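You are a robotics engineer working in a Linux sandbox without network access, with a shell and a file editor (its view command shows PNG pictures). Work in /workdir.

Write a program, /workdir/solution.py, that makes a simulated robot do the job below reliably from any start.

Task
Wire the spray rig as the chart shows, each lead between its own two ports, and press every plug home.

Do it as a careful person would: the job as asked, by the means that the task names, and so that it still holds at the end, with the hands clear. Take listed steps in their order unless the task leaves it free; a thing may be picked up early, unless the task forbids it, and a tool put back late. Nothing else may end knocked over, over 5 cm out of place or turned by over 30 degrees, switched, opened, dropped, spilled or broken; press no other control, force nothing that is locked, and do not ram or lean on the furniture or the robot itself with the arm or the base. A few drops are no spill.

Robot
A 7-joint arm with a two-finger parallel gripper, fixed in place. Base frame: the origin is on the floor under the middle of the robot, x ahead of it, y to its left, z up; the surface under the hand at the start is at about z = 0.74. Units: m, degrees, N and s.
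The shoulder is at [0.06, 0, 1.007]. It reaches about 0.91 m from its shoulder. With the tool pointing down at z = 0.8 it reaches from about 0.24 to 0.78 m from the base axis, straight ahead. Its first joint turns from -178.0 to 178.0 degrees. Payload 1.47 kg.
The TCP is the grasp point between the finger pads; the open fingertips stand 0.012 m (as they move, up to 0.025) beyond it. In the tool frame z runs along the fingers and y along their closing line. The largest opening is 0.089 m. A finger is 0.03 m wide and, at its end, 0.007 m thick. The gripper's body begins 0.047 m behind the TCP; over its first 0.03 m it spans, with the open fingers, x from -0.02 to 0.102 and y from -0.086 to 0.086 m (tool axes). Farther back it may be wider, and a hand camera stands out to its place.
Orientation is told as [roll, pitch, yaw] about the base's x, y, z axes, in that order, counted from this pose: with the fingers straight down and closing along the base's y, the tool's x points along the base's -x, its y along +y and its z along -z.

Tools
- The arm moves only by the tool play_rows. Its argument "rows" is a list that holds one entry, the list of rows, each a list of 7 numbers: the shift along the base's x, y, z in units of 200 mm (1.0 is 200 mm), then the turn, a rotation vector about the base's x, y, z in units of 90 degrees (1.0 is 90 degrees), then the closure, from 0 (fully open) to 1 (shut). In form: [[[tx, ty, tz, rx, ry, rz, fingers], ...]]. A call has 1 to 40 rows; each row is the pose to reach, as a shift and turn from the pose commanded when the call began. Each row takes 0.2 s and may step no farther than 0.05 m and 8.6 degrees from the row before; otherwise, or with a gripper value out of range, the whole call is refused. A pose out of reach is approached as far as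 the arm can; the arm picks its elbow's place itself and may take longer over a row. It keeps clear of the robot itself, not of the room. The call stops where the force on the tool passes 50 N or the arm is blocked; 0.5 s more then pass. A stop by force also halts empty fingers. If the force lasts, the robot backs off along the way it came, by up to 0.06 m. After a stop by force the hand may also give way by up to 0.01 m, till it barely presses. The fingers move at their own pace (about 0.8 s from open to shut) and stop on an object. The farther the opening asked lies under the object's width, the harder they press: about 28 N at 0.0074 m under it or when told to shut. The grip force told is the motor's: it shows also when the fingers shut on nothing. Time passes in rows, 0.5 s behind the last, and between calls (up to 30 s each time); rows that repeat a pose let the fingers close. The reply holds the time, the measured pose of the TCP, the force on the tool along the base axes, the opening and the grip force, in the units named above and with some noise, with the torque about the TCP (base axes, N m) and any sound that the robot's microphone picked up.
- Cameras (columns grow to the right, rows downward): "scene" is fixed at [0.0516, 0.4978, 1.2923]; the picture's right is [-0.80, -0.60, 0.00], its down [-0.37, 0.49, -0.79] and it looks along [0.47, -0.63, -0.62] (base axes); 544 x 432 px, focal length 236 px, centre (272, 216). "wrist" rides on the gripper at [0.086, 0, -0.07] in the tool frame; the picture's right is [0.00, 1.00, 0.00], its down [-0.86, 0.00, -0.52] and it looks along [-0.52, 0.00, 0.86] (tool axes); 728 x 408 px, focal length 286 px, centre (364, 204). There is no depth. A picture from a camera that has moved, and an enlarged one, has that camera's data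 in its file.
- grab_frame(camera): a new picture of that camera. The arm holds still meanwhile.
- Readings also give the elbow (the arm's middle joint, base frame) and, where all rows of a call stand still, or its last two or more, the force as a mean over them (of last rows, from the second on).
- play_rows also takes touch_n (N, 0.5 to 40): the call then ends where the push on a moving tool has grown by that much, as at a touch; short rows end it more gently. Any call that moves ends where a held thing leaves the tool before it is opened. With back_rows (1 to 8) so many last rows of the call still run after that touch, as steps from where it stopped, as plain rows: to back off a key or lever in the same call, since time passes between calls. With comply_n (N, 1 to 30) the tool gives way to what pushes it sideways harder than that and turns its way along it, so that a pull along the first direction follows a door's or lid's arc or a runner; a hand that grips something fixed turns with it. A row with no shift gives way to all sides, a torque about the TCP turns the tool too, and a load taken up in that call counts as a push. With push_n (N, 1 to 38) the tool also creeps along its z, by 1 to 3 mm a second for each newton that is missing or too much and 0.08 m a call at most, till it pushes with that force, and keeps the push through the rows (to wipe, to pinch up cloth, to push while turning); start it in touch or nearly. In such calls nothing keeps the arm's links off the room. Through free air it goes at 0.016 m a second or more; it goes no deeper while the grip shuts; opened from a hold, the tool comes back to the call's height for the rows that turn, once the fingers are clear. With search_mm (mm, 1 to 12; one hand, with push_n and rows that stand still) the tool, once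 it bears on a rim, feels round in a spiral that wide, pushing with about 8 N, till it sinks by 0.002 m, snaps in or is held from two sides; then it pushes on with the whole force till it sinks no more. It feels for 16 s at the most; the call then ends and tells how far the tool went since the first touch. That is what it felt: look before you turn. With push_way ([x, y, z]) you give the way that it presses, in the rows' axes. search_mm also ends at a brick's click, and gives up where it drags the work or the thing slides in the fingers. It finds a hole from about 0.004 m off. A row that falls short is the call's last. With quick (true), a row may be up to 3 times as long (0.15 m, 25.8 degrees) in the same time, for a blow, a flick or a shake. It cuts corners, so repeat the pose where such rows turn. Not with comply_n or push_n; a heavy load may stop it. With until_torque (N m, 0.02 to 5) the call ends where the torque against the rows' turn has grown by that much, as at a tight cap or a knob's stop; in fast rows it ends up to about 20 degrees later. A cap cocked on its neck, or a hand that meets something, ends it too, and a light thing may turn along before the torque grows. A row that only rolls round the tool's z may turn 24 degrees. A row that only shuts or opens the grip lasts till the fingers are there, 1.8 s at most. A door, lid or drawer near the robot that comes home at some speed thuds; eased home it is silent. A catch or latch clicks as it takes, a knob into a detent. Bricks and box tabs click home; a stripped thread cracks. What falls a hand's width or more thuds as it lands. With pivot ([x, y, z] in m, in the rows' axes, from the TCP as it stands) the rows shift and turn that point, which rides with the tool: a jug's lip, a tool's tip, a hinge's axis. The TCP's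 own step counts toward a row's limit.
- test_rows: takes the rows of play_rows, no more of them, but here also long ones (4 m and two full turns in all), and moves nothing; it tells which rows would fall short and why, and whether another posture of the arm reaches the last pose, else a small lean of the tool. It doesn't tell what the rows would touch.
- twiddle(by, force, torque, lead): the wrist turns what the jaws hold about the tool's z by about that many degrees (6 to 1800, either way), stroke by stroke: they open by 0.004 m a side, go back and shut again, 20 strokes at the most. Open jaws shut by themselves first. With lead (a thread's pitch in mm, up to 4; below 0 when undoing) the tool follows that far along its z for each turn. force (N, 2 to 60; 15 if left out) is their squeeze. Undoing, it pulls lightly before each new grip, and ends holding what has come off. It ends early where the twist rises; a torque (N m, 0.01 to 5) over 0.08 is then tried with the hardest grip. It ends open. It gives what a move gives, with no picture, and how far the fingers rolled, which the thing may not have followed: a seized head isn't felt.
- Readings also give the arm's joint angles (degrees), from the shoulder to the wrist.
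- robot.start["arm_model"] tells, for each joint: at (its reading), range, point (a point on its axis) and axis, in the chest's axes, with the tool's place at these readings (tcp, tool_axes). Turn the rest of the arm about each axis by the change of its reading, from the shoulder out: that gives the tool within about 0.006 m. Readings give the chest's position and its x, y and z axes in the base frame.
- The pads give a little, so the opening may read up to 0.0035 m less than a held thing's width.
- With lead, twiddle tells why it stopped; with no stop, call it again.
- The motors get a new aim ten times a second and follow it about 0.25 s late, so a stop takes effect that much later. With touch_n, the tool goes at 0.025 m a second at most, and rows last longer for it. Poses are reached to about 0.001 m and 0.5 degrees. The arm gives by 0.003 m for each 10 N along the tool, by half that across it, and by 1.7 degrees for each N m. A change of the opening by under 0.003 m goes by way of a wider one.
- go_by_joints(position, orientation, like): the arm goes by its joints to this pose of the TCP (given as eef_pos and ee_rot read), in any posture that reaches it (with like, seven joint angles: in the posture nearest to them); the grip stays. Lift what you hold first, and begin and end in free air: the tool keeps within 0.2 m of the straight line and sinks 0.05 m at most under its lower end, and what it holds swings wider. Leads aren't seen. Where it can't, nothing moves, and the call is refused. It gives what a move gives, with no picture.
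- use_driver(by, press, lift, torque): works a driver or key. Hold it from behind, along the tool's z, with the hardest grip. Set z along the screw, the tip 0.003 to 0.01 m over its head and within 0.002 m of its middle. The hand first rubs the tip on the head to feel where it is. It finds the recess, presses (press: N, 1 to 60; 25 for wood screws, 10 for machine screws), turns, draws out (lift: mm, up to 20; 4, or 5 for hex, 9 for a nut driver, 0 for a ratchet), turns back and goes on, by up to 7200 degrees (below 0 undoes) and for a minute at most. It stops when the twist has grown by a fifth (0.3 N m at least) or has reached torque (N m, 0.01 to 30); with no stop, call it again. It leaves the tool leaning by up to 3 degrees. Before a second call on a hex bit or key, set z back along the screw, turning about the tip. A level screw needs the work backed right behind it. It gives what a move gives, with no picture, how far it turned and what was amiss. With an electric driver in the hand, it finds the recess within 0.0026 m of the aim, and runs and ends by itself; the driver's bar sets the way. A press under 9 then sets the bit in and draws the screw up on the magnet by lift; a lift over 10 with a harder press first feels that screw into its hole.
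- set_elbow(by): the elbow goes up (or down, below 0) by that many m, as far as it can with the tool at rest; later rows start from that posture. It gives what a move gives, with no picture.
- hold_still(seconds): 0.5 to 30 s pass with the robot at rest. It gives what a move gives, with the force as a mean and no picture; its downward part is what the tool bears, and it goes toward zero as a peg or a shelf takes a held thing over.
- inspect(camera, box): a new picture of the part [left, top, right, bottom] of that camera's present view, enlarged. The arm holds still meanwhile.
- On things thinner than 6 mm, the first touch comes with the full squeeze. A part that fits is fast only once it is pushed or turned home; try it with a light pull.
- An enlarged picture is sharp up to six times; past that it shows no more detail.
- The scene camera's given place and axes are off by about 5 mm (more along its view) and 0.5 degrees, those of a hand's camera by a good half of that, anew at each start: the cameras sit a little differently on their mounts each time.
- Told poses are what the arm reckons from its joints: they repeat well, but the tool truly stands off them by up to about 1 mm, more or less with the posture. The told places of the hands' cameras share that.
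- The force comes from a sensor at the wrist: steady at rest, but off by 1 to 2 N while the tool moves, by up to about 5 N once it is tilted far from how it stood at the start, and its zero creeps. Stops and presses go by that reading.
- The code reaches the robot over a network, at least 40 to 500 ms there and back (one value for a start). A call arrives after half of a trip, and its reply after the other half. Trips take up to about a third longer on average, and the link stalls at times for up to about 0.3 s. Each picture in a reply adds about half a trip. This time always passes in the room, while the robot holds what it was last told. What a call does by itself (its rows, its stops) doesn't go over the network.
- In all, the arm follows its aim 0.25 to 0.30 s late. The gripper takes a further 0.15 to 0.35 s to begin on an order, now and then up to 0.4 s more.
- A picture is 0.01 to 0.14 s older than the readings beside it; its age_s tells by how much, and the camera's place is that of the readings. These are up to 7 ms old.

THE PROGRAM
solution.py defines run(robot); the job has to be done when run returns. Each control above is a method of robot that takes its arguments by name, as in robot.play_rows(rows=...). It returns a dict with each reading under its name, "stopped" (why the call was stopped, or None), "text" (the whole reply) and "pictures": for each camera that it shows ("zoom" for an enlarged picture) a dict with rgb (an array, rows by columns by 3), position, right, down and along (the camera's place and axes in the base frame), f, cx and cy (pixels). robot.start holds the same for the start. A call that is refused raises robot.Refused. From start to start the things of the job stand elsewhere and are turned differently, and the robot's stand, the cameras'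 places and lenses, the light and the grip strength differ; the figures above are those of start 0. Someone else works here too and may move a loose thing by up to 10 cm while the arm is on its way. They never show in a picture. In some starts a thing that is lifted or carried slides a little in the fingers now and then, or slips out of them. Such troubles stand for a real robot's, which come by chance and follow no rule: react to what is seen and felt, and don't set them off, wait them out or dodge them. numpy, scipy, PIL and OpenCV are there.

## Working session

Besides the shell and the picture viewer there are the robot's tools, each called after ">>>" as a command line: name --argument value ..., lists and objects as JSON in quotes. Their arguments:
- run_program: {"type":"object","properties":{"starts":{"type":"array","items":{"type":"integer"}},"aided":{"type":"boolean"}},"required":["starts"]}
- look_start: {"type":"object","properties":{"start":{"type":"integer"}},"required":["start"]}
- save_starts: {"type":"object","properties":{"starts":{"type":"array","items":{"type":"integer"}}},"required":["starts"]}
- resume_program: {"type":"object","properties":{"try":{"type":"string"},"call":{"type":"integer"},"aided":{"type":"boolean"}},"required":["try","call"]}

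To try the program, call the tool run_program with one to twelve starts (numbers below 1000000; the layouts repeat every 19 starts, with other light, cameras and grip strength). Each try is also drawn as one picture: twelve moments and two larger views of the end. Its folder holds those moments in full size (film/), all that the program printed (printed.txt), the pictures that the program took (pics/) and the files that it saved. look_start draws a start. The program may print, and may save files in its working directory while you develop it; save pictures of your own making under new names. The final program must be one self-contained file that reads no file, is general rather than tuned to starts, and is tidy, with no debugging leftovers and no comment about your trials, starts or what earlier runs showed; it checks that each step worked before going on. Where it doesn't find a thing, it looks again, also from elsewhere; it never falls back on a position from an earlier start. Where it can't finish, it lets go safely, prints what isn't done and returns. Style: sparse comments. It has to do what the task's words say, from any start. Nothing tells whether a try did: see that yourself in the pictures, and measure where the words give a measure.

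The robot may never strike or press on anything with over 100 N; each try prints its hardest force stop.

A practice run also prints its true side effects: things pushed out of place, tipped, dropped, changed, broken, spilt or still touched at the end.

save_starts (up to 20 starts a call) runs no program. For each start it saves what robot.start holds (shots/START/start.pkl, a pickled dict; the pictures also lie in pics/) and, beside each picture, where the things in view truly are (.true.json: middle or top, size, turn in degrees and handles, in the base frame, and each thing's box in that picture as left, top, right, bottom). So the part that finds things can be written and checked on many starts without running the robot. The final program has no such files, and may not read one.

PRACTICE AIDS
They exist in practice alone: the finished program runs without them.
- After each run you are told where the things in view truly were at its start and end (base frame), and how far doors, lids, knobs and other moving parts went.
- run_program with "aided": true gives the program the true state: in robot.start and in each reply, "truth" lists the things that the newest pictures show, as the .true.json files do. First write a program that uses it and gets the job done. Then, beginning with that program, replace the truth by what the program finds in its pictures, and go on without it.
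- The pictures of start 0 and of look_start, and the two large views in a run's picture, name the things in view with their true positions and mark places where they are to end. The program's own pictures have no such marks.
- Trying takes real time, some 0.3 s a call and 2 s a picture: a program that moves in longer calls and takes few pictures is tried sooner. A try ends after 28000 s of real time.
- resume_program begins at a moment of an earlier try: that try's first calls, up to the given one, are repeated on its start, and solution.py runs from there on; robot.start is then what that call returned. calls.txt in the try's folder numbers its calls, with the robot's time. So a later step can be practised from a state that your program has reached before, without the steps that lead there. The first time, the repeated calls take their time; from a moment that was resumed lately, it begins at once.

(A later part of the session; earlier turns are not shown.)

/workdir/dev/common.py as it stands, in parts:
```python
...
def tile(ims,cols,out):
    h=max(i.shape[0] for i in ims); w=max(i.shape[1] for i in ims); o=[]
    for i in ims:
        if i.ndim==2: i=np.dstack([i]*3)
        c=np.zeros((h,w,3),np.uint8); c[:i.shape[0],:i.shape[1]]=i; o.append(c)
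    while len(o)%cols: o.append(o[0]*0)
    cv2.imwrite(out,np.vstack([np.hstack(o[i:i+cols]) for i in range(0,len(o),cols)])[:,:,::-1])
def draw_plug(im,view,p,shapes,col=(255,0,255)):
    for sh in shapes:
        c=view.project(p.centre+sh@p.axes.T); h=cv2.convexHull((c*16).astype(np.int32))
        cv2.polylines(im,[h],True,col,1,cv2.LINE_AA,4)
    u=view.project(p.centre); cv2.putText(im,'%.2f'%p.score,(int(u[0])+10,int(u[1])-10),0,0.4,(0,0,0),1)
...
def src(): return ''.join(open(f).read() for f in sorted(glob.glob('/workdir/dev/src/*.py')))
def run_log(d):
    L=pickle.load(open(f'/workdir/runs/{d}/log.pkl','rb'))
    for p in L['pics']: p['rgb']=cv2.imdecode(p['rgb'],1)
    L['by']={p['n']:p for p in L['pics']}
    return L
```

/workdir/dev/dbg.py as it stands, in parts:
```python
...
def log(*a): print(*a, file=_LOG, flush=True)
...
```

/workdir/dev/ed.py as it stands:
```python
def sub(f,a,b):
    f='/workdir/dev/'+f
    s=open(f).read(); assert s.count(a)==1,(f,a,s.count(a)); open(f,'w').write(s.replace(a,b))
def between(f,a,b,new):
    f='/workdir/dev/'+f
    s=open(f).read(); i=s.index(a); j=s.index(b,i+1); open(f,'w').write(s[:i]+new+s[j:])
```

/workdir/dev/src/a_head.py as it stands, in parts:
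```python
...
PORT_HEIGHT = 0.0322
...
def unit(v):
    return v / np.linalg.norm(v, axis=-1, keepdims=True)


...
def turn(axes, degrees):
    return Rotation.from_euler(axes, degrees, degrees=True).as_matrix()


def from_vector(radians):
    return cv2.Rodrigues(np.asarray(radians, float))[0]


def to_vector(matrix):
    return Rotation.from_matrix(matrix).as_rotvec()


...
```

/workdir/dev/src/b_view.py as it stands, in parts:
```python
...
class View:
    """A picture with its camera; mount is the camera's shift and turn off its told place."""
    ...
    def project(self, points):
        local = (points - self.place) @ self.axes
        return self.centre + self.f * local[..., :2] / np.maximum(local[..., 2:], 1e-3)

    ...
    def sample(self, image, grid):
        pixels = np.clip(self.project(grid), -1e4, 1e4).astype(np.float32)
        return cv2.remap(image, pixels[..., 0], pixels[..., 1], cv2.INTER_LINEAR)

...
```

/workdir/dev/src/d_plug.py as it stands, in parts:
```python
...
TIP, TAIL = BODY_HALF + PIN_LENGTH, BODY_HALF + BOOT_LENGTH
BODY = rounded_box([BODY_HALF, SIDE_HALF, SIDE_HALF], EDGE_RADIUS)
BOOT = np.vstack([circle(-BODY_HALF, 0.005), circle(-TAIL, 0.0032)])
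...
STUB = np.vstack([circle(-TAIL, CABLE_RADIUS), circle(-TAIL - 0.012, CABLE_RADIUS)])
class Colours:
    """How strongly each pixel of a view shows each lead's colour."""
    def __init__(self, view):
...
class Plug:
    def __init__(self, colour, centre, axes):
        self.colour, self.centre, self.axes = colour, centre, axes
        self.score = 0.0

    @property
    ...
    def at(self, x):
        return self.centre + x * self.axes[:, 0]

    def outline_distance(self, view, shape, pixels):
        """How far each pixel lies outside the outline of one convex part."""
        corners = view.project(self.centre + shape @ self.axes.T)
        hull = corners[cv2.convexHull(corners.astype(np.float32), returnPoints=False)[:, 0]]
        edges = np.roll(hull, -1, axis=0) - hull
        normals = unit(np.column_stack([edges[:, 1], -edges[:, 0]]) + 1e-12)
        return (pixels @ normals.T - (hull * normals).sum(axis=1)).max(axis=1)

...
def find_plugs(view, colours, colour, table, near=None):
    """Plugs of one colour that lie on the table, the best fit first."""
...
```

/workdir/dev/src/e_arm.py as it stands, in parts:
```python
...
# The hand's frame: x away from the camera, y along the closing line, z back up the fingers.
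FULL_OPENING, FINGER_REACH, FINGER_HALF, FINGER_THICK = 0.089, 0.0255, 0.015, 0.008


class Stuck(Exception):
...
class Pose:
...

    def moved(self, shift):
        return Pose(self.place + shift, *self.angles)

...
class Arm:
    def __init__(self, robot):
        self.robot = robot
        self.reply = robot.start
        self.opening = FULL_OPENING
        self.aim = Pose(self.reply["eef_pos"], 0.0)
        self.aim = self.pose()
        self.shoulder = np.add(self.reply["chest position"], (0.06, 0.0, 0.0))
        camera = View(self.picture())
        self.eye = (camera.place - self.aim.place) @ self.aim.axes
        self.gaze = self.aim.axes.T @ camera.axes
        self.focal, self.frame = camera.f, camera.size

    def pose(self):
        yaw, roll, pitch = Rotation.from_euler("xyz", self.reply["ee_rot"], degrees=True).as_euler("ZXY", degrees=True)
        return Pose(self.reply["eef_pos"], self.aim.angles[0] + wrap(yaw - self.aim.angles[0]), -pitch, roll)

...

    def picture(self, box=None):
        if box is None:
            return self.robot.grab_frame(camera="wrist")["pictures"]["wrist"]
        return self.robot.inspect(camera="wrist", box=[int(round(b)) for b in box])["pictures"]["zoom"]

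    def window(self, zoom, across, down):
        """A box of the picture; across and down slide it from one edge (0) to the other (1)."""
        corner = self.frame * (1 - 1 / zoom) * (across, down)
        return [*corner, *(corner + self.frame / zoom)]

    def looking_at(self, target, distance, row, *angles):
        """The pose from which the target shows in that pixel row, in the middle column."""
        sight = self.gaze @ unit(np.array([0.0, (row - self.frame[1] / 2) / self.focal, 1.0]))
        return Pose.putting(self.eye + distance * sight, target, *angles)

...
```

```bash
cd /workdir/dev; cat t5.py t6.py ik.py; tail -60 ../solution.py; ls ../runs ../shots; cat ../runs/006_start8/log.txt | cut -c1-260
```

```text
from common import *
exec(src().replace("    rows, ports = linear_sum_assignment(-score)\n","    rows, ports = linear_sum_assignment(-score); print(score[rows,ports],np.sort(score)[:,-2],end=' ')\n"))
np.set_printoptions(precision=2,suppress=True,linewidth=200)
for s in (2,1,8,11):
    L=run_log(f'006_start{s}'); P=L['pics']
    m,ports,seen=calibrate(P[1:7],row_of_rings(find_rings(View(P[1])))); left=unit(ports[0]-ports[-1])
    V=[View(p,m) for p in P[1:7]]
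    labels=[port_labels(V,p,left,w) for p,w in zip(ports,[.04,.04,.019,.019,.019,.019,.04,.04])]
    for p in P[7:9 if s<3 else 8]: print(read_chart(View(p,m),labels))
ims=[]
for s in (1,8,11):
    L=run_log(f'006_start{s}'); P=L['pics']; m=L['mount']; tab=L['ports'][0,2]-PORT_HEIGHT
    v=View(P[-4],m); p=min(find_plugs(v,Colours(v),'blue',tab),key=lambda p:p.centre[0])
    v0=View(P[-2],m)
    for pic in P[-2:]:
        v=View(pic,m); R=v.axes@v0.axes.T; c=v.place+R@(p.centre-v0.place); A=R@p.axes; C=Colours(v)
        q=fit_outline([(v,C)],lambda x:Plug('blue',c+A@x[:3],A@from_vector(x[3:])),np.zeros(6),np.array([.005,.002,.005,.02,.3,.02]))
        print(s,(q.centre-c)@A*1000,np.degrees(to_vector(A.T@q.axes)),(q.at(TIP)-c)@A*1000,q.score)
        im=v.rgb.copy(); draw_plug(im,v,q,(BODY,BOOT)); ims.append(im[50:,230:480])
    ims.append((C.cover['blue']*255).astype(np.uint8)[50:,230:480])
tile(ims,5,'a.png')
from common import *
exec(src())
import re
np.set_printoptions(precision=2,suppress=True,linewidth=200)
for s in (0,1,2,3,4,8,11,19):
    d=pickle.load(open(f'../shots/{s}/start.pkl','rb')); H=turn('xyz',d['ee_rot']); v=View(d['pictures']['wrist'])
    print(s,(v.place-d['eef_pos'])@H*1000,Rotation.from_matrix(H.T@v.axes).as_euler('xyz',degrees=True), (np.array(d['arm_model']['tcp'])+d['chest position']-d['eef_pos'])*1000)
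for s in (1,8):
    L=run_log(f'006_start{s}'); last=None
    for l in open(f'../runs/006_start{s}/log.txt'):
        n=int(l.split()[0][1:]); a=re.findall(r'\[[^\]]*\]',l)
        if len(a)>2: last=eval(a[0]),eval(a[1])
        elif n in L['by'] and last:
            H=turn('xyz',last[1]); v=View(L['by'][n]); print(s,n,(v.place-last[0])@H*1000,end=' | ')
    print()
import pickle, numpy as np
from scipy.spatial.transform import Rotation as Rot
st=pickle.load(open('../shots/0/start.pkl','rb')); M=st['arm_model']; CH=np.array(st['chest position'])
at=np.radians(M['at']); lim=np.radians(M['range']); pts=np.array(M['point'])+CH; ax=np.array(M['axis']); ax/=np.linalg.norm(ax,axis=1)[:,None]
tcp=np.array(M['tcp'])+CH; TA=np.array(M['tool_axes']).T
K=[np.cross(np.eye(3),a) for a in ax]
def fk(q):
    R=np.eye(3);t=np.zeros(3);A=[];Pp=[]
    for i in range(7):
        A.append(R@ax[i]);Pp.append(R@pts[i]+t)
        d=q[i]-at[i]; r=np.eye(3)+np.sin(d)*K[i]+(1-np.cos(d))*K[i]@K[i]
        t=t+R@(pts[i]-r@pts[i]);R=R@r
    p=R@tcp+t;A=np.array(A)
    return p,R@TA,np.vstack([np.cross(A,p-np.array(Pp)).T,A.T*0.3])
def ik(p,R,q,lo,hi,n=80):
    q=q.copy()
    for i in range(n):
        a,B,J=fk(q);e=np.r_[p-a,0.3*Rot.from_matrix(R@B.T).as_rotvec()]
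        if np.linalg.norm(e)<5e-4: return q
        w=np.ones(7)
        for k in range(2):
            Jw=J*w;dq=Jw.T@np.linalg.solve(Jw@Jw.T+2e-4*np.eye(6),e)
            w[((q<=lo)&(dq<0))|((q>=hi)&(dq>0))]=0
        q=np.clip(q+dq*min(1,0.3/np.abs(dq).max()),lo,hi)
def tool(al,roll,yaw=0): return (Rot.from_euler('z',yaw,degrees=True)*Rot.from_euler('x',roll,degrees=True)*Rot.from_euler('y',-al,degrees=True)).as_matrix()@np.diag([-1,1,-1])
def ok(c,al,roll,br,yaw=0):
    R=tool(al,roll,yaw);p=np.array(c)-R@[-.004,0,.02]
    lo=lim[:,0]+.05;hi=lim[:,1]-.05; lo[3]=np.radians(35)
    if br>0: lo[6]=0
    else: hi[6]=0
    lo[5]=np.radians(5); lo[4]=-2.2;hi[4]=2.2
    az=np.degrees(np.arctan2(p[1],p[0]))
    for s in (0,):
        q=ik(p,R,np.radians([az,30,0,90,0,50,150*br]),lo,hi)
        if q is not None: return q
if __name__=='__main__':
  for nm,c,br in [('TANK',(.68,-.56),1),('TANK',(.68,-.61),1),('TANK',(.73,-.51),1),('TANK',(.68,-.41),1),('RADAR',(.68,-.44),-1),('RADAR',(.68,-.34),-1),('RADAR',(.73,-.29),-1),('1',(.68,-.175),-1),('2',(.68,-.225),-1),('2',(.73,-.175),-1),('FLOW',(.68,.14),1),('FLOW',(.73,.14),1),('PUMP',(.73,.26),-1)]:
    print(nm,c,br,' | '.join(f'a{al}: '+str([r for r in range(-50,51,10) if ok((c[0]-.014,c[1],.771),al,r,br) is not None]).replace(' ','') for al in (10,20,30)))
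            target = self.middle + 0.19 * (self.inward + UP) + side * self.left
            picture = self.shoot(target, distance, 150, self.yaw, 30)
            if picture:
                views.append(View(picture, self.mount))
                labels = [port_labels(views, port, self.left, width) for port, width in zip(self.ports, widths)]
                wiring = read_chart(views[-1], labels)
                if wiring:
                    return wiring
        raise Stuck("the chart could not be read")



# ---- dev logging
import pickle as _pk, time as _time
np.set_printoptions(precision=4, suppress=True, linewidth=200)
_LOG = open('log.txt', 'w'); _PICS = []; _STATE = {'n': 0, 'truth': None}
def log(*a): print(*a, file=_LOG, flush=True)
class Spy:
    def __init__(s, r): s._r = r; s.start = r.start; s.Refused = r.Refused
    def __getattr__(s, name):
        def f(**kw):
            _STATE['n'] += 1
            try: rep = getattr(s._r, name)(**kw)
            except s.Refused as e:
                log('  #%d' % _STATE['n'], name, 'REFUSED', e); raise
            known = ('time', 'eef_pos', 'ee_rot', 'wrist_force', 'moment', 'gripper_width', 'finger_force', 'joint angles', 'elbow', 'chest', 'joints allow')
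            extra = [l[:150] for l in rep['text'].split('\n') if not l.startswith(known)]
            if 'eef_pos' in rep:
                _STATE['t'] = rep['time']
                log('  #%d' % _STATE['n'], name[:4], {k: v for k, v in kw.items() if k in ('touch_n', 'push_n', 'search_mm')} or '', rep['time'], rep['eef_pos'], rep['ee_rot'], 'F', rep['wrist_force'], 'w', rep['gripper_width'], [int(j) for j in rep['joint angles']], extra or '')
            elif rep['pictures']:
                p = dict(list(rep['pictures'].values())[0]); p['truth'] = rep.get('truth'); p['n'] = _STATE['n']; _STATE['truth'] = rep.get('truth')
                p['rgb'] = cv2.imencode('.png', np.ascontiguousarray(p['rgb'], np.uint8))[1]; _PICS.append(p)
                log('  #%d' % _STATE['n'], name)
            else: log('  #%d' % _STATE['n'], name, extra)
            return rep
        return f
def dump(**kw): _pk.dump(dict(pics=_PICS, **kw), open('log.pkl', 'wb'))
def run(robot):
    robot=Spy(robot); rig=None
    try:
        arm=Arm(robot); rig=Rig(arm)
        print(rig.wiring, rig.mount, rig.middle, rig.yaw)
        c=rig.middle-0.16*rig.inward; c[2]=rig.table
        arm.jump(arm.looking_at(c,0.48,135,180+rig.yaw,-8))
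        v=View(arm.picture([121,0,607,272]),rig.mount); C=Colours(v)
        P={k:find_plugs(v,C,k,rig.table,lambda m:rig.standoff(m)>-.05) for k in HUES}
        p=min(P['blue'],key=lambda p:p.centre[0]); yaw=arm.unwrapped(p.yaw,p.centre)
        arm.move(arm.looking_at(p.centre,0.26,100,yaw),rest=3,opening=0.028)
        v=View(arm.picture([202,9,526,191]),rig.mount)
        p=find_plugs(v,Colours(v),'blue',rig.table,lambda m:np.linalg.norm(m-p.centre)<.015)[0]; yaw=arm.unwrapped(p.yaw,p.centre)
        g=Pose.putting([-FINGER_HALF,0,-FINGER_REACH],p.at(-0.0172)-SIDE_HALF*UP,yaw,20)
        arm.move(g.moved(0.022*UP),rest=2); arm.picture([264,170,464,282])
        arm.play(g.moved(-0.004*UP),stride=0.003,touch_n=2.5)
        print('touch',arm.pose().place-g.place)
        arm.move(arm.aim.moved(0.001*UP)); arm.move(opening=0); arm.picture([273,215,455,317])
        arm.move(arm.aim.moved(0.05*UP)); arm.picture([273,215,455,317])
        arm.move(arm.aim.moved(-0.05*UP)); arm.move(opening=0.028); arm.move(arm.aim.moved(0.05*UP))
    finally:
        dump(mount=rig and rig.mount,ports=rig and rig.ports)
../runs:
002_start1
003_start0
004_start0
005_start1
005_start10
005_start11
005_start12
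005_start15
005_start17
005_start2
005_start4
005_start7
005_start8
006_start1
006_start11
006_start2
006_start8

../shots:
0
1
10
11
12
13
14
15
16
17
18
19
2
3
4
5
6
7
8
9
  #1 grab_frame
  #2 go_b  6.5 [0.4401, -0.0999, 1.0602] [-0.1, -20.1, 1.3] F [0.0, 0.2, -0.2] w 0.0888 [-38, -33, 16, 136, 20, 58, 147] 
  #3 play  7.8 [0.4401, -0.0999, 1.0601] [-0.1, -20.1, 1.3] F [0.1, 0.3, -0.3] w 0.0888 [-38, -33, 16, 136, 20, 58, 147] ['mean force: [0.08, 0.25, -0.29]']
  #4 grab_frame
  #5 play  11.1 [0.5358, -0.2626, 0.884] [-0.1, -29.8, -10.1] F [0.1, 0.2, 0.0] w 0.0888 [-41, 8, 13, 133, 33, 12, 130] ['mean force: [0.3, -0.32, -0.28]']
  #6 grab_frame
  #7 play  13.3 [0.5538, -0.1092, 0.8751] [-0.2, -30.0, 5.3] F [0.3, 0.2, -0.5] w 0.0888 [-32, 3, 22, 140, 41, 9, 124] ['mean force: [0.25, 0.36, -0.38]']
  #8 grab_frame
  #9 play  15.5 [0.5478, 0.0373, 0.8839] [-0.1, -29.9, 22.6] F [0.1, 0.1, -0.3] w 0.0888 [-23, -1, 29, 143, 44, 12, 122] ['mean force: [0.09, 0.3, -0.29]']
  #10 grab_frame
  #11 play  17.9 [0.5975, -0.1051, 0.9457] [0.1, 0.2, 5.4] F [0.1, 0.1, 0.0] w 0.0888 [-32, 17, 24, 100, -7, 64, 168] ['mean force: [-0.33, -0.2, 0.0]']
  #12 grab_frame
  #13 play  21.3 [0.505, -0.112, 0.9286] [0.0, 0.1, 84.7] F [0.0, -0.1, 0.4] w 0.0888 [-40, 0, 26, 123, 0, 56, 81] ['mean force: [0.0, 0.1, 0.25]']
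  #14 grab_frame
  #15 play  25.8 [0.644, -0.129, 1.226] [0.0, -29.9, 7.3] F [0.4, 0.0, -0.3] w 0.0888 [-35, 6, 20, 77, 9, 68, 156] ['mean force: [0.49, -0.08, -0.08]']
  #16 grab_frame
  #17 go_b  30.5 [0.5263, -0.0967, 1.133] [-0.1, 8.0, 179.8] F [0.2, 0.2, 0.1] w 0.0888 [-16, -6, 3, 98, 2, 79, -12] 
  #18 play  31.7 [0.5262, -0.0968, 1.1338] [-0.1, 8.0, 179.7] F [0.0, 0.2, 0.0] w 0.0888 [-16, -5, 3, 98, 2, 80, -12] ['mean force: [0.13, 0.19, 0.02]']
  #19 inspect
  #20 play  36.4 [0.4656, -0.2546, 0.9337] [-0.2, 0.1, 92.1] F [0.1, 0.1, -0.2] w 0.0283 [-27, 3, -5, 118, 0, 57, 55] ['mean force: [0.46, -0.1, -0.25]']
  #21 inspect
  #22 play  38.5 [0.4641, -0.3029, 0.7925] [-0.1, -20.0, 92.1] F [0.4, 0.0, -0.4] w 0.0283 [-35, 30, -7, 104, 20, 61, 32] ['mean force: [0.63, -0.22, -0.5]']
  #23 inspect
  #24 play {'touch_n': 2.5} 41.4 [0.4643, -0.3033, 0.7698] [-0.1, -20.0, 92.1] F [0.1, 0.0, 0.1] w 0.0283 [-36, 33, -7, 104, 21, 58, 31] ["stopped in row 10: the force on the tool changed by as much as was asked; the commanded pose now lies on the row's line, 
  #25 play  42.4 [0.4643, -0.3032, 0.7708] [-0.1, -20.0, 92.1] F [0.0, 0.1, 0.0] w 0.0283 [-36, 32, -7, 104, 21, 58, 31] 
  #26 play  44.0 [0.4643, -0.3032, 0.7708] [-0.1, -20.0, 92.1] F [0.2, -0.3, -0.2] w 0.0151 [-36, 32, -7, 104, 21, 58, 31] ['mean force: [0.1, -0.1, -0.11]']
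  #27 inspect
  #28 play  45.5 [0.4642, -0.3032, 0.821] [-0.1, -20.0, 92.1] F [0.3, 0.0, -0.5] w 0.0147 [-35, 27, -8, 103, 19, 64, 33] 
  #29 inspect
  #30 play  46.9 [0.4642, -0.3031, 0.7707] [-0.1, -20.0, 92.1] F [0.5, -0.3, 0.0] w 0.0147 [-35, 32, -7, 104, 21, 58, 31] 
  #31 play  48.4 [0.4642, -0.3031, 0.7707] [-0.1, -20.0, 92.1] F [0.3, -0.1, -0.3] w 0.0279 [-35, 32, -7, 104, 21, 58, 31] ['mean force: [0.42, -0.2, -0.33]']
  #32 play  49.6 [0.4642, -0.3034, 0.8209] [-0.2, -19.9, 92.1] F [0.3, -0.1, -0.1] w 0.0279 [-35, 27, -8, 103, 19, 64, 33] 
```

View /workdir/dev/m_wrist_0.png

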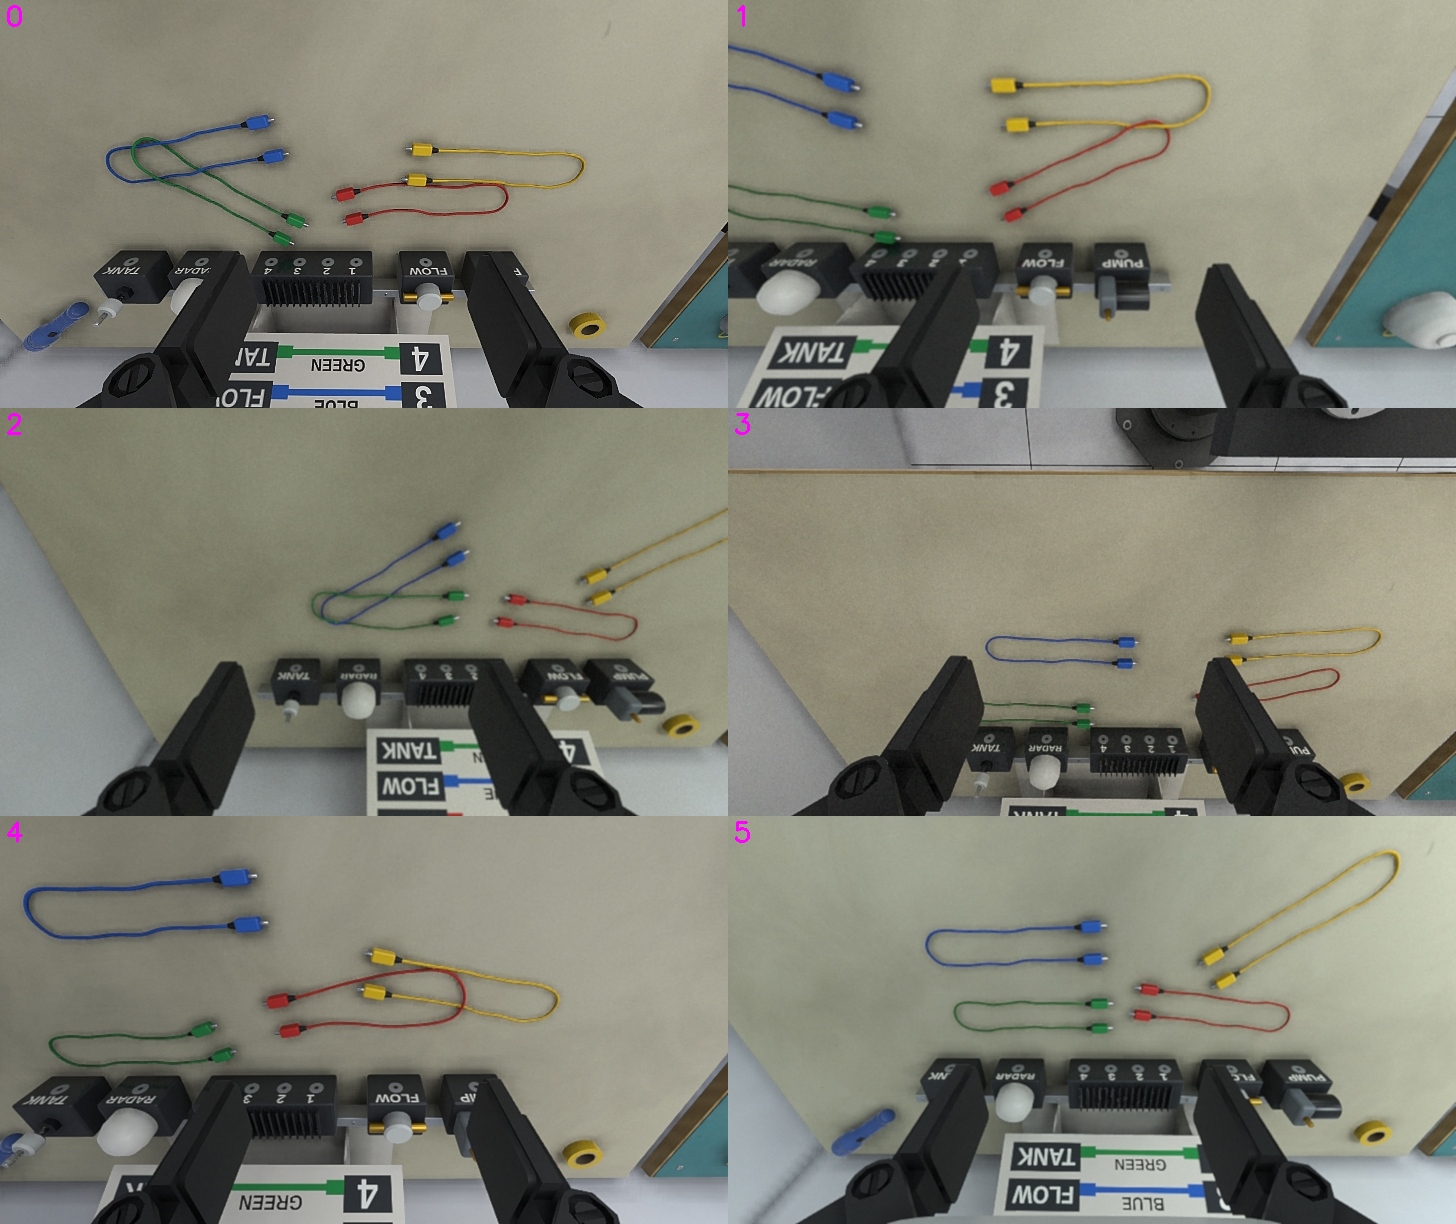

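```bash
cd /workdir/dev; cat > t6.py <<'E'
from common import *
exec(src())
import re
np.set_printoptions(precision=2,suppress=True,linewidth=200)
for s in (1,8,11):
    L=run_log(f'006_start{s}'); last=None; print(L['mount']*1000)
    for l in open(f'../runs/006_start{s}/log.txt'):
        n=int(l.split()[0][1:]); a=re.findall(r'\[[^\]]*\]',l)
        if len(a)>2: last=eval(a[0]),eval(a[1])
        elif n in L['by'] and last:
            H=turn('xyz',last[1]); v=View(L['by'][n]); G=H.T@v.axes
            print(s,n,last[1],(v.place-last[0]-H@[-.086,0,.07])*1000,Rotation.from_matrix(G).as_euler('xyz',degrees=True))
E
python3 t6.py
```

```text
[ 2.11 -1.71  0.62  0.25 -2.4  -1.59]
1 4 [-0.2, -20.0, 1.5] [ 1.73 -0.7   0.64] [148.85   0.05  90.04]
1 6 [-0.1, -29.7, -7.2] [ 1.61 -0.63  0.81] [148.84   0.05  90.03]
1 8 [-0.1, -29.9, 9.2] [ 1.66 -0.72  0.69] [148.94   0.1   90.04]
1 10 [0.0, -29.8, 26.8] [ 1.76 -1.27  0.3 ] [148.92   0.01  90.  ]
1 12 [0.0, 0.1, 9.4] [ 1.22 -0.57  0.65] [148.86   0.08  90.04]
1 14 [-0.2, 0.1, 84.9] [ 1.78 -0.78  0.75] [148.94  -0.07  89.97]
1 16 [-0.1, -29.9, 10.5] [ 1.74 -0.67  0.59] [148.95   0.05  90.09]
1 18 [0.1, -30.0, 17.2] [ 1.45 -0.91  0.18] [148.94   0.04  90.08]
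1 20 [0.2, -29.9, 3.2] [ 1.66 -0.85  0.39] [148.88   0.07  90.09]
1 22 [0.0, -29.8, 10.4] [ 1.72 -0.65  0.8 ] [148.93   0.1   90.02]
1 25 [0.0, 7.5, -180.0] [ 2.37 -0.5   0.77] [148.86  -0.11  90.02]
1 27 [-0.1, -0.1, 71.7] [ 1.36 -1.07  0.65] [148.92   0.02  89.99]
1 29 [-0.3, -20.2, 71.0] [ 1.59 -0.75  0.7 ] [148.98  -0.01  89.99]
1 33 [0.1, -20.4, 70.9] [ 2.04 -1.23  0.87] [148.96  -0.02  89.99]
1 35 [0.2, -20.4, 70.9] [ 1.93 -0.69  0.47] [148.98   0.06  89.98]
[-1.22  0.03  0.95  0.72 -3.87 -1.34]
8 4 [-0.1, -20.1, 1.3] [-0.11  1.96  0.52] [148.83  -0.06  90.  ]
8 6 [-0.1, -29.8, -10.1] [-0.2   2.09  0.9 ] [148.8    0.02  89.95]
8 8 [-0.2, -30.0, 5.3] [-0.17  1.97  0.48] [148.85  -0.01  89.93]
8 10 [-0.1, -29.9, 22.6] [0.09 2.05 1.09] [148.79   0.05  89.95]
8 12 [0.1, 0.2, 5.4] [0.06 1.79 0.8 ] [148.82   0.02  90.02]
8 14 [0.0, 0.1, 84.7] [0.23 2.01 1.05] [148.87   0.03  90.  ]
8 16 [0.0, -29.9, 7.3] [0.16 2.01 0.59] [148.79  -0.04  89.97]
8 19 [-0.1, 8.0, 179.7] [0.38 2.02 0.81] [148.93   0.04  90.01]
8 21 [-0.2, 0.1, 92.1] [0.4  1.63 0.95] [148.86  -0.    90.  ]
8 23 [-0.1, -20.0, 92.1] [-0.02  1.89  0.84] [148.83   0.12  89.97]
8 27 [-0.1, -20.0, 92.1] [-0.02  1.69  0.74] [148.86   0.12  89.98]
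8 29 [-0.1, -20.0, 92.1] [0.08 1.89 0.84] [148.85   0.1   89.96]
[-2.58 -1.21  0.47  0.93  2.61  7.33]
11 4 [0.1, -20.0, 1.4] [1.02 1.48 0.54] [148.86   0.02  89.94]
11 6 [-0.1, -30.0, -9.8] [0.66 1.45 0.18] [148.8    0.02  90.05]
11 8 [-0.3, -30.1, 0.5] [0.91 1.39 0.67] [148.84   0.03  90.  ]
11 10 [-0.3, -30.2, 8.6] [0.96 1.62 0.66] [148.86  -0.    90.02]
11 12 [-0.3, -0.2, 0.4] [0.74 1.54 0.9 ] [148.77   0.05  90.03]
11 14 [-0.3, -0.1, 85.4] [0.77 1.22 0.75] [148.92   0.02  89.96]
11 16 [-0.2, -30.0, -0.1] [0.88 1.46 0.48] [148.83   0.04  90.02]
11 19 [0.1, 8.3, 179.9] [1.51 1.51 0.82] [148.92  -0.02  90.  ]
11 21 [0.1, 0.1, 59.9] [1.06 1.06 0.55] [148.88   0.06  90.03]
11 23 [0.1, -19.7, 60.2] [0.76 1.4  0.69] [148.88   0.06  89.97]
11 27 [0.1, -19.7, 60.2] [0.66 1.6  0.39] [148.9    0.08  89.96]
11 29 [0.1, -19.7, 60.2] [0.76 1.7  0.49] [148.87   0.05  89.96]
```

```bash
cd /workdir/dev; python3 - <<'E'
from common import *
ims=[]
for s in (1,8,11):
    L=run_log(f'006_start{s}'); P=L['pics']
    ims+= [P[-2]['rgb'],P[-1]['rgb']]
tile(ims,2,'a.png')
E
```

```text
(no output)
```

View /workdir/dev/a.png

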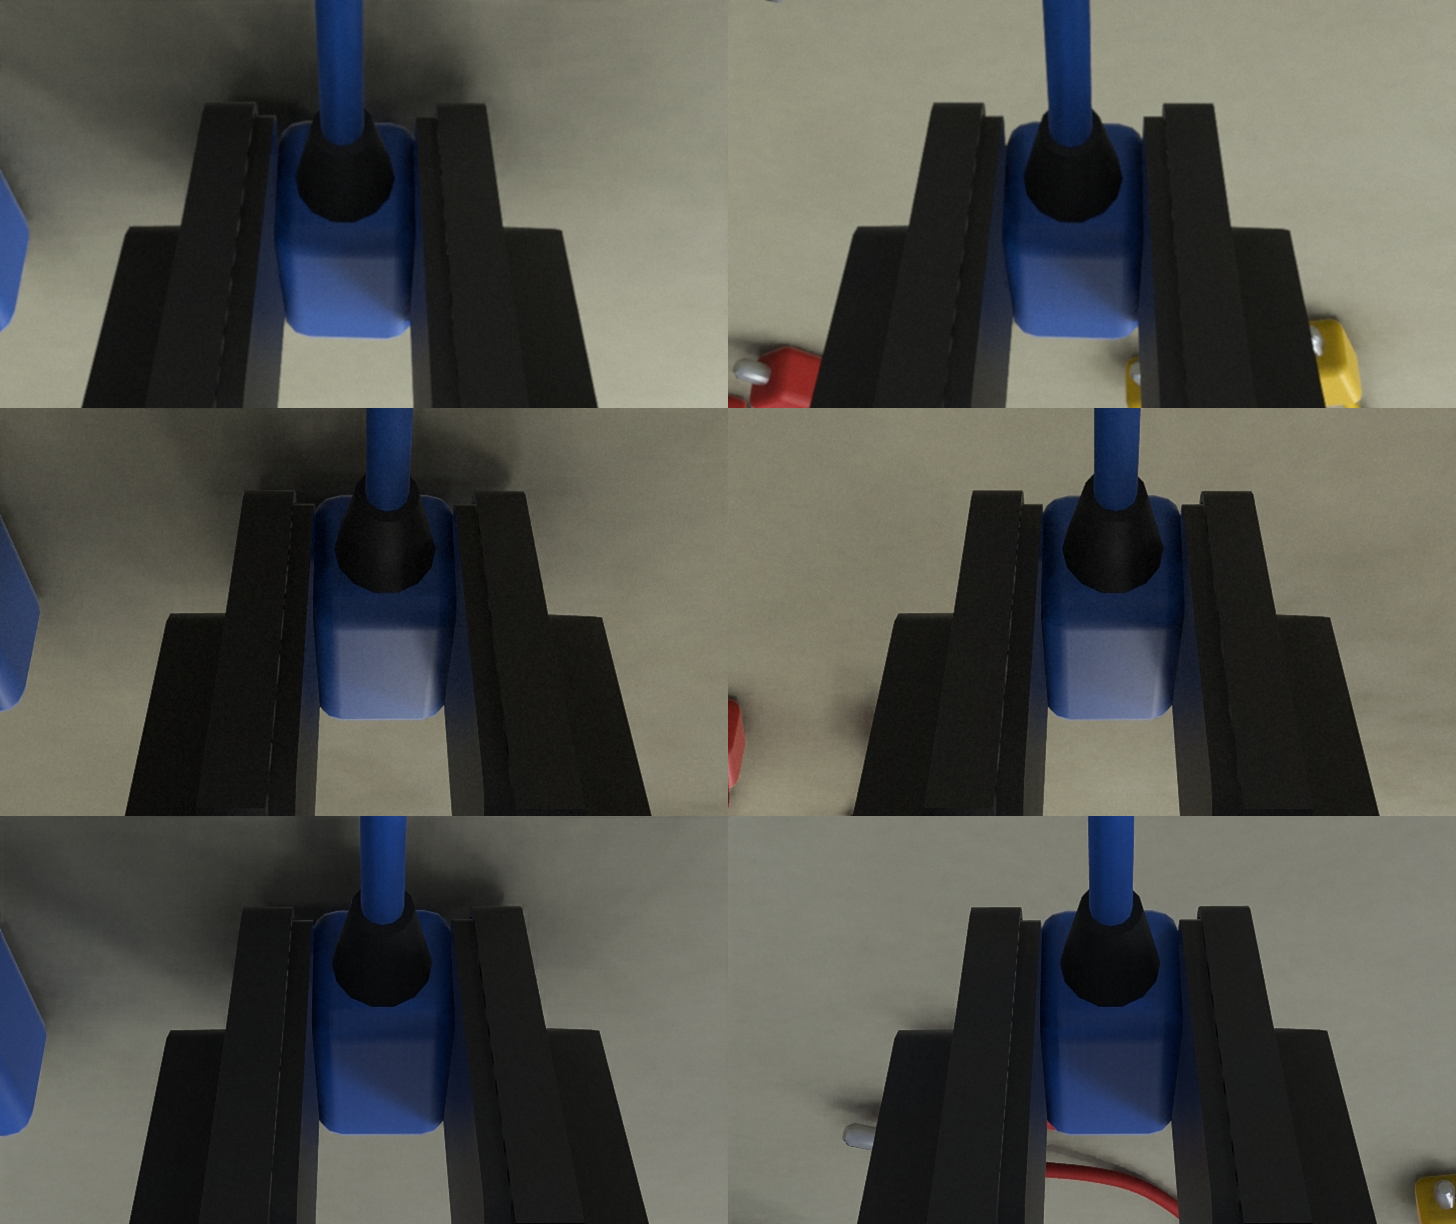

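```bash
cd /workdir/runs; ls 006_start8 006_start8/film 004_start0 004_start0/film; cd ../dev; python3 - <<'E'
from common import *
import glob
fs=sorted(glob.glob('../runs/006_start8/film/*'))
ims=[cv2.imread(f)[:,:,::-1] for f in fs]
print([i.shape for i in ims])
tile([ims[i] for i in (3,7,9,-1)],2,'a.png')
E
```

```text
004_start0:
calls.txt
film
film.png
pics
printed.txt
solution.py

004_start0/film:
00_0s.png
01_7s.png
02_12s.png
03_18s.png
04_24s.png
05_29s.png
06_29s.png
07_37s.png
08_42s.png
09_47s.png
10_52s.png
11_56s.png

006_start8:
calls.txt
film
film.png
log.pkl
log.txt
pics
printed.txt
solution.py

006_start8/film:
00_0s.png
01_7s.png
02_7s.png
03_13s.png
04_21s.png
05_30s.png
06_30s.png
07_36s.png
08_41s.png
09_47s.png
10_47s.png
11_50s.png
[(400, 640, 3), (400, 640, 3), (400, 640, 3), (400, 640, 3), (400, 640, 3), (400, 640, 3), (400, 640, 3), (400, 640, 3), (400, 640, 3), (400, 640, 3), (400, 640, 3), (400, 640, 3)]
```

View /workdir/dev/a.png

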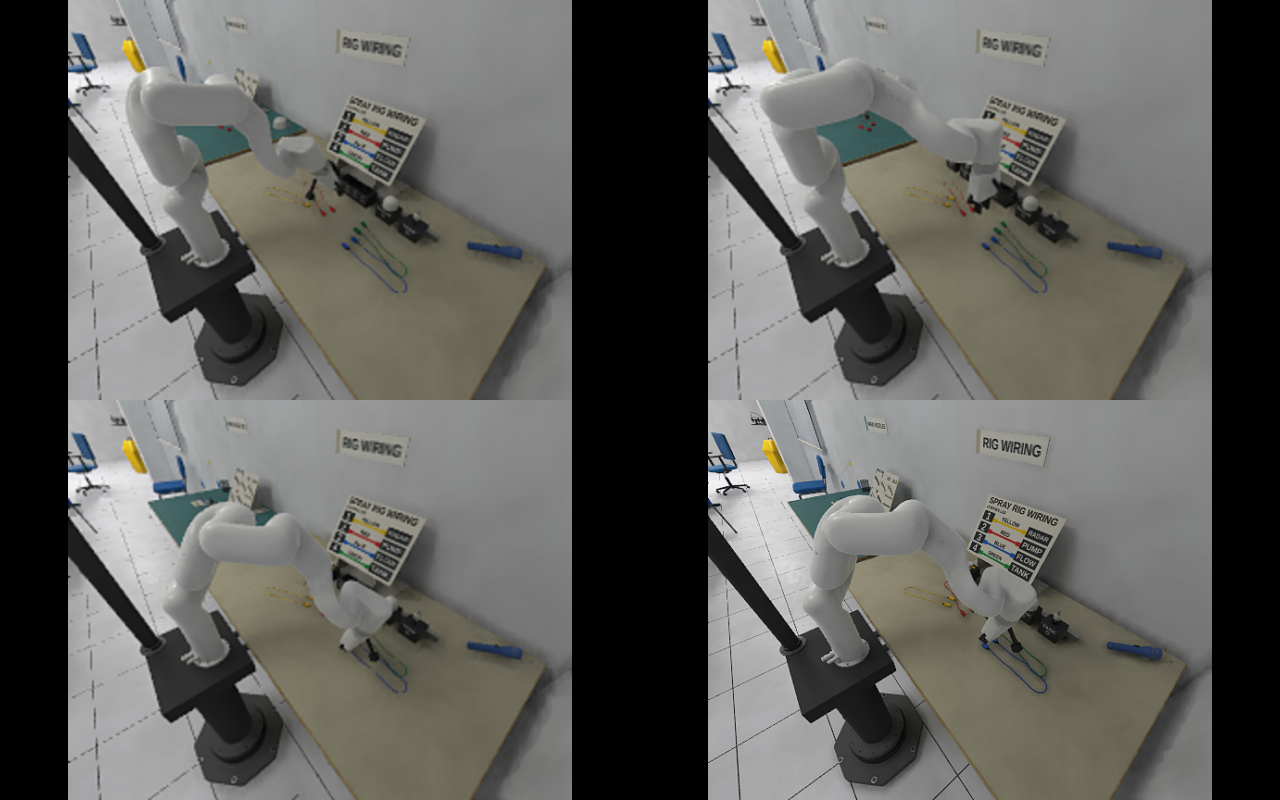

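```bash
cd /workdir/dev; python3 - <<'E'
from ed import *
sub('src/e_arm.py',"""        self.aim = self.pose()
        self.shoulder = np.add(self.reply["chest position"], (0.06, 0.0, 0.0))
        camera = View(self.picture())
        self.eye = (camera.place - self.aim.place) @ self.aim.axes
""","""        self.aim = self.pose()
        self.shoulder = np.add(self.reply["chest position"], (0.06, 0.0, 0.0))
        self.camera_offset = np.zeros(3)
        camera = View(self.picture())
        self.camera_offset = camera.place - self.aim.point(EYE)
""")
sub('src/e_arm.py',"""0.089, 0.0255, 0.015, 0.008
""","""0.089, 0.0255, 0.015, 0.008
EYE = np.array([-0.086, 0.0, 0.07])
""")
sub('src/e_arm.py',"self.eye + distance","EYE + distance")
sub('src/e_arm.py',"""    def moved(self, shift):""","""    def point(self, local):
        return self.place + local @ self.axes.T

    def moved(self, shift):""")
between('src/e_arm.py',"    def picture(","    def window(",'''    def picture(self, box=None):
        """A wrist picture, with its camera's place in the frame of the arm's readings."""
        if box is None:
            picture = self.robot.grab_frame(camera="wrist")["pictures"]["wrist"]
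        else:
            picture = self.robot.inspect(camera="wrist", box=[int(round(b)) for b in box])["pictures"]["zoom"]
        return dict(picture, position=picture["position"] - self.camera_offset)

''')
E
cat >> src/d_plug.py <<'E'

def edge_tensor(view):
    """For each pixel, how sharp an edge it lies on, by the edge's direction."""
    smooth = cv2.GaussianBlur(np.sqrt(view.rgb.astype(np.float32) + 10), (0, 0), 1.2)
    down, across = np.gradient(smooth, axis=(0, 1))
    tensor = np.dstack([(a * b).sum(axis=2) for a, b in ((across, across), (2 * across, down), (down, down))])
    return tensor / (tensor[..., :1] + tensor[..., 2:] + 0.05)


def outline_from_behind(view, plug):
    """Points of the plug's frame on its visible outlines, each with the weights of its direction."""
    points, weights = [], []
    for shape, nearer in ((BODY, (BOOT, STUB)), (BOOT, (STUB,)), (STUB, ())):
        corners = view.project(plug.centre + shape @ plug.axes.T)
        hull = cv2.convexHull(corners.astype(np.float32), returnPoints=False)[:, 0]
        hull = np.r_[hull, hull[0]]
        length = np.r_[0, np.cumsum(np.linalg.norm(np.diff(corners[hull], axis=0), axis=1))]
        spots = np.column_stack([np.interp(np.arange(0, length[-1], 9), length, c) for c in shape[hull].T])
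        pixels = view.project(plug.centre + spots @ plug.axes.T)
        along, across = unit(np.roll(pixels, -1, axis=0) - np.roll(pixels, 1, axis=0)).T
        seen = np.all([spots[:, 0] > -TAIL - 0.001] + [plug.outline_distance(view, s, pixels) > 3 for s in nearer], 0)
        points.append(spots[seen])
        weights.append(np.column_stack([across ** 2, -across * along, along ** 2])[seen])
    return np.vstack(points), np.vstack(weights)


def fit_held(view, plug):
    """Where a plug sits between the pads, in which it may have slid or pitched since it was at the given pose."""
    tensor = edge_tensor(view)
    sight = unit(plug.centre - view.place)
    ways = np.array([sight, np.cross(sight, plug.axes[:, 1]), plug.axes[:, 1]])
    for blur, steps, counts in ((3.5, (0.002, 0.0006, 0.0005, 0.05), (5, 18, 2, 8)),
                                (2.0, (0.0006, 0.00015, 0.0002, 0.015), (4, 4, 2, 4)),
                                (1.2, (0.0002, 0.00005, 0.0001, 0.005), (4, 3, 1, 3))):
        sharpness = cv2.GaussianBlur(tensor, (0, 0), blur)
        points, weights = outline_from_behind(view, plug)
        *slides, pitches = (np.arange(-count, count + 1) * step for step, count in zip(steps, counts))
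        shifts = np.array(list(itertools.product(*slides))) @ ways
        trials = []
        for pitch in pitches:
            axes = plug.axes @ from_vector([0, pitch, 0])
            score = (view.sample(sharpness, plug.centre + shifts[:, None] + points @ axes.T) * weights).sum(2).mean(1)
            score *= 1 - 8 * np.linalg.norm(shifts, axis=1) - 0.2 * abs(pitch)
            trials.append(Plug(plug.colour, plug.centre + shifts[score.argmax()], axes, score.max()))
        plug = max(trials, key=lambda trial: trial.score)
    return plug

E
python3 - <<'E'
from ed import *
sub('src/d_plug.py',"""    def __init__(self, colour, centre, axes):
        self.colour, self.centre, self.axes = colour, centre, axes
        self.score = 0.0
""","""    def __init__(self, colour, centre, axes, score=0.0):
        self.colour, self.centre, self.axes, self.score = colour, centre, axes, score
""")
E
cat > t5.py <<'E'
from common import *
import time
exec(src())
np.set_printoptions(precision=2,suppress=True,linewidth=200)
ims=[]; rng=np.random.default_rng(0)
for s in (1,8,11):
    L=run_log(f'006_start{s}'); P=L['pics']; m=L['mount']; tab=L['ports'][0,2]-PORT_HEIGHT
    v=View(P[-4],m); p=min(find_plugs(v,Colours(v),'blue',tab),key=lambda p:p.centre[0])
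    v0=View(P[-2],m)
    for pic in P[-2:]:
        v=View(pic,m); R=v.axes@v0.axes.T; c=v.place+R@(p.centre-v0.place); A=R@p.axes
        y=View(pic).axes[:,0]; c=c-y*((c-pic['position'])@y); 
        for k in range(3):
            t=time.time()
            q=fit_held(v,Plug('blue',c+(k>0)*A@(rng.uniform(-1,1,3)*[.006,0,.005]),A@from_vector([0,(k>0)*rng.uniform(-.3,.3),0])))
            print(s,(q.centre-c)@A*1000,np.degrees(to_vector(A.T@q.axes)),(q.at(TIP)-c)@A*1000,round(q.score,2),round(time.time()-t,2))
            if k==0: im=v.rgb.copy(); draw_plug(im,v,q,(BODY,BOOT,STUB)); ims.append(im[50:,230:480])
    e=edge_tensor(v); ims.append(((e[...,0]+e[...,2])*255).astype(np.uint8)[50:,230:480])
tile(ims,5,'a.png')
E
python3 t5.py
```

```text
1 [ 2.94 -0.14 -0.33] [-0.   -0.29  0.  ] [26.94 -0.14 -0.21] 0.73 0.27
1 [ 3.11 -0.1  -0.39] [-0.   -0.42  0.  ] [27.1  -0.1  -0.22] 0.74 0.24
1 [ 2.72 -0.15 -0.27] [-0.   -0.19  0.  ] [26.72 -0.15 -0.19] 0.72 0.28
1 [ 2.74 -0.14 -0.29] [0. 0. 0.] [26.74 -0.14 -0.29] 0.74 0.26
1 [ 2.93 -0.07 -0.34] [ 0.   -0.08 -0.  ] [26.93 -0.07 -0.3 ] 0.75 0.26
1 [ 2.89 -0.14 -0.34] [-0.  -0.1 -0. ] [26.89 -0.14 -0.3 ] 0.75 0.25
8 [ 2.44  0.43 -0.94] [ 0.   -1.15 -0.  ] [26.43  0.43 -0.46] 0.69 0.26
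8 [ 2.8   0.52 -1.1 ] [ 0.   -1.24  0.  ] [26.79  0.52 -0.58] 0.69 0.25
8 [ 2.44  0.47 -0.93] [ 0.   -1.08 -0.  ] [26.44  0.47 -0.48] 0.69 0.27
8 [ 2.44  0.43 -0.94] [-0.   -1.15  0.  ] [26.43  0.43 -0.46] 0.73 0.27
8 [ 2.21  0.42 -0.84] [-0.   -0.99  0.  ] [26.21  0.42 -0.42] 0.73 0.27
8 [ 3.3   0.43 -1.33] [-0.   -1.49  0.  ] [27.29  0.43 -0.7 ] 0.73 0.25
11 [ 1.52 -0.66 -0.54] [ 0.   -1.15 -0.  ] [25.51 -0.66 -0.06] 0.7 0.26
11 [ 3.33 -0.53 -1.33] [ 0.   -1.71 -0.  ] [27.32 -0.53 -0.61] 0.7 0.26
11 [ 2.2  -0.56 -0.84] [ 0.   -1.36  0.  ] [26.19 -0.56 -0.26] 0.71 0.3
11 [ 1.9  -0.55 -0.68] [ 0.   -1.15 -0.  ] [25.89 -0.55 -0.2 ] 0.73 0.25
11 [ 3.1  -0.5  -1.21] [ 0.  -1.7  0. ] [27.09 -0.5  -0.5 ] 0.74 0.23
11 [ 1.13 -0.62 -0.36] [ 0.   -0.79  0.  ] [25.13 -0.62 -0.03] 0.71 0.24
```

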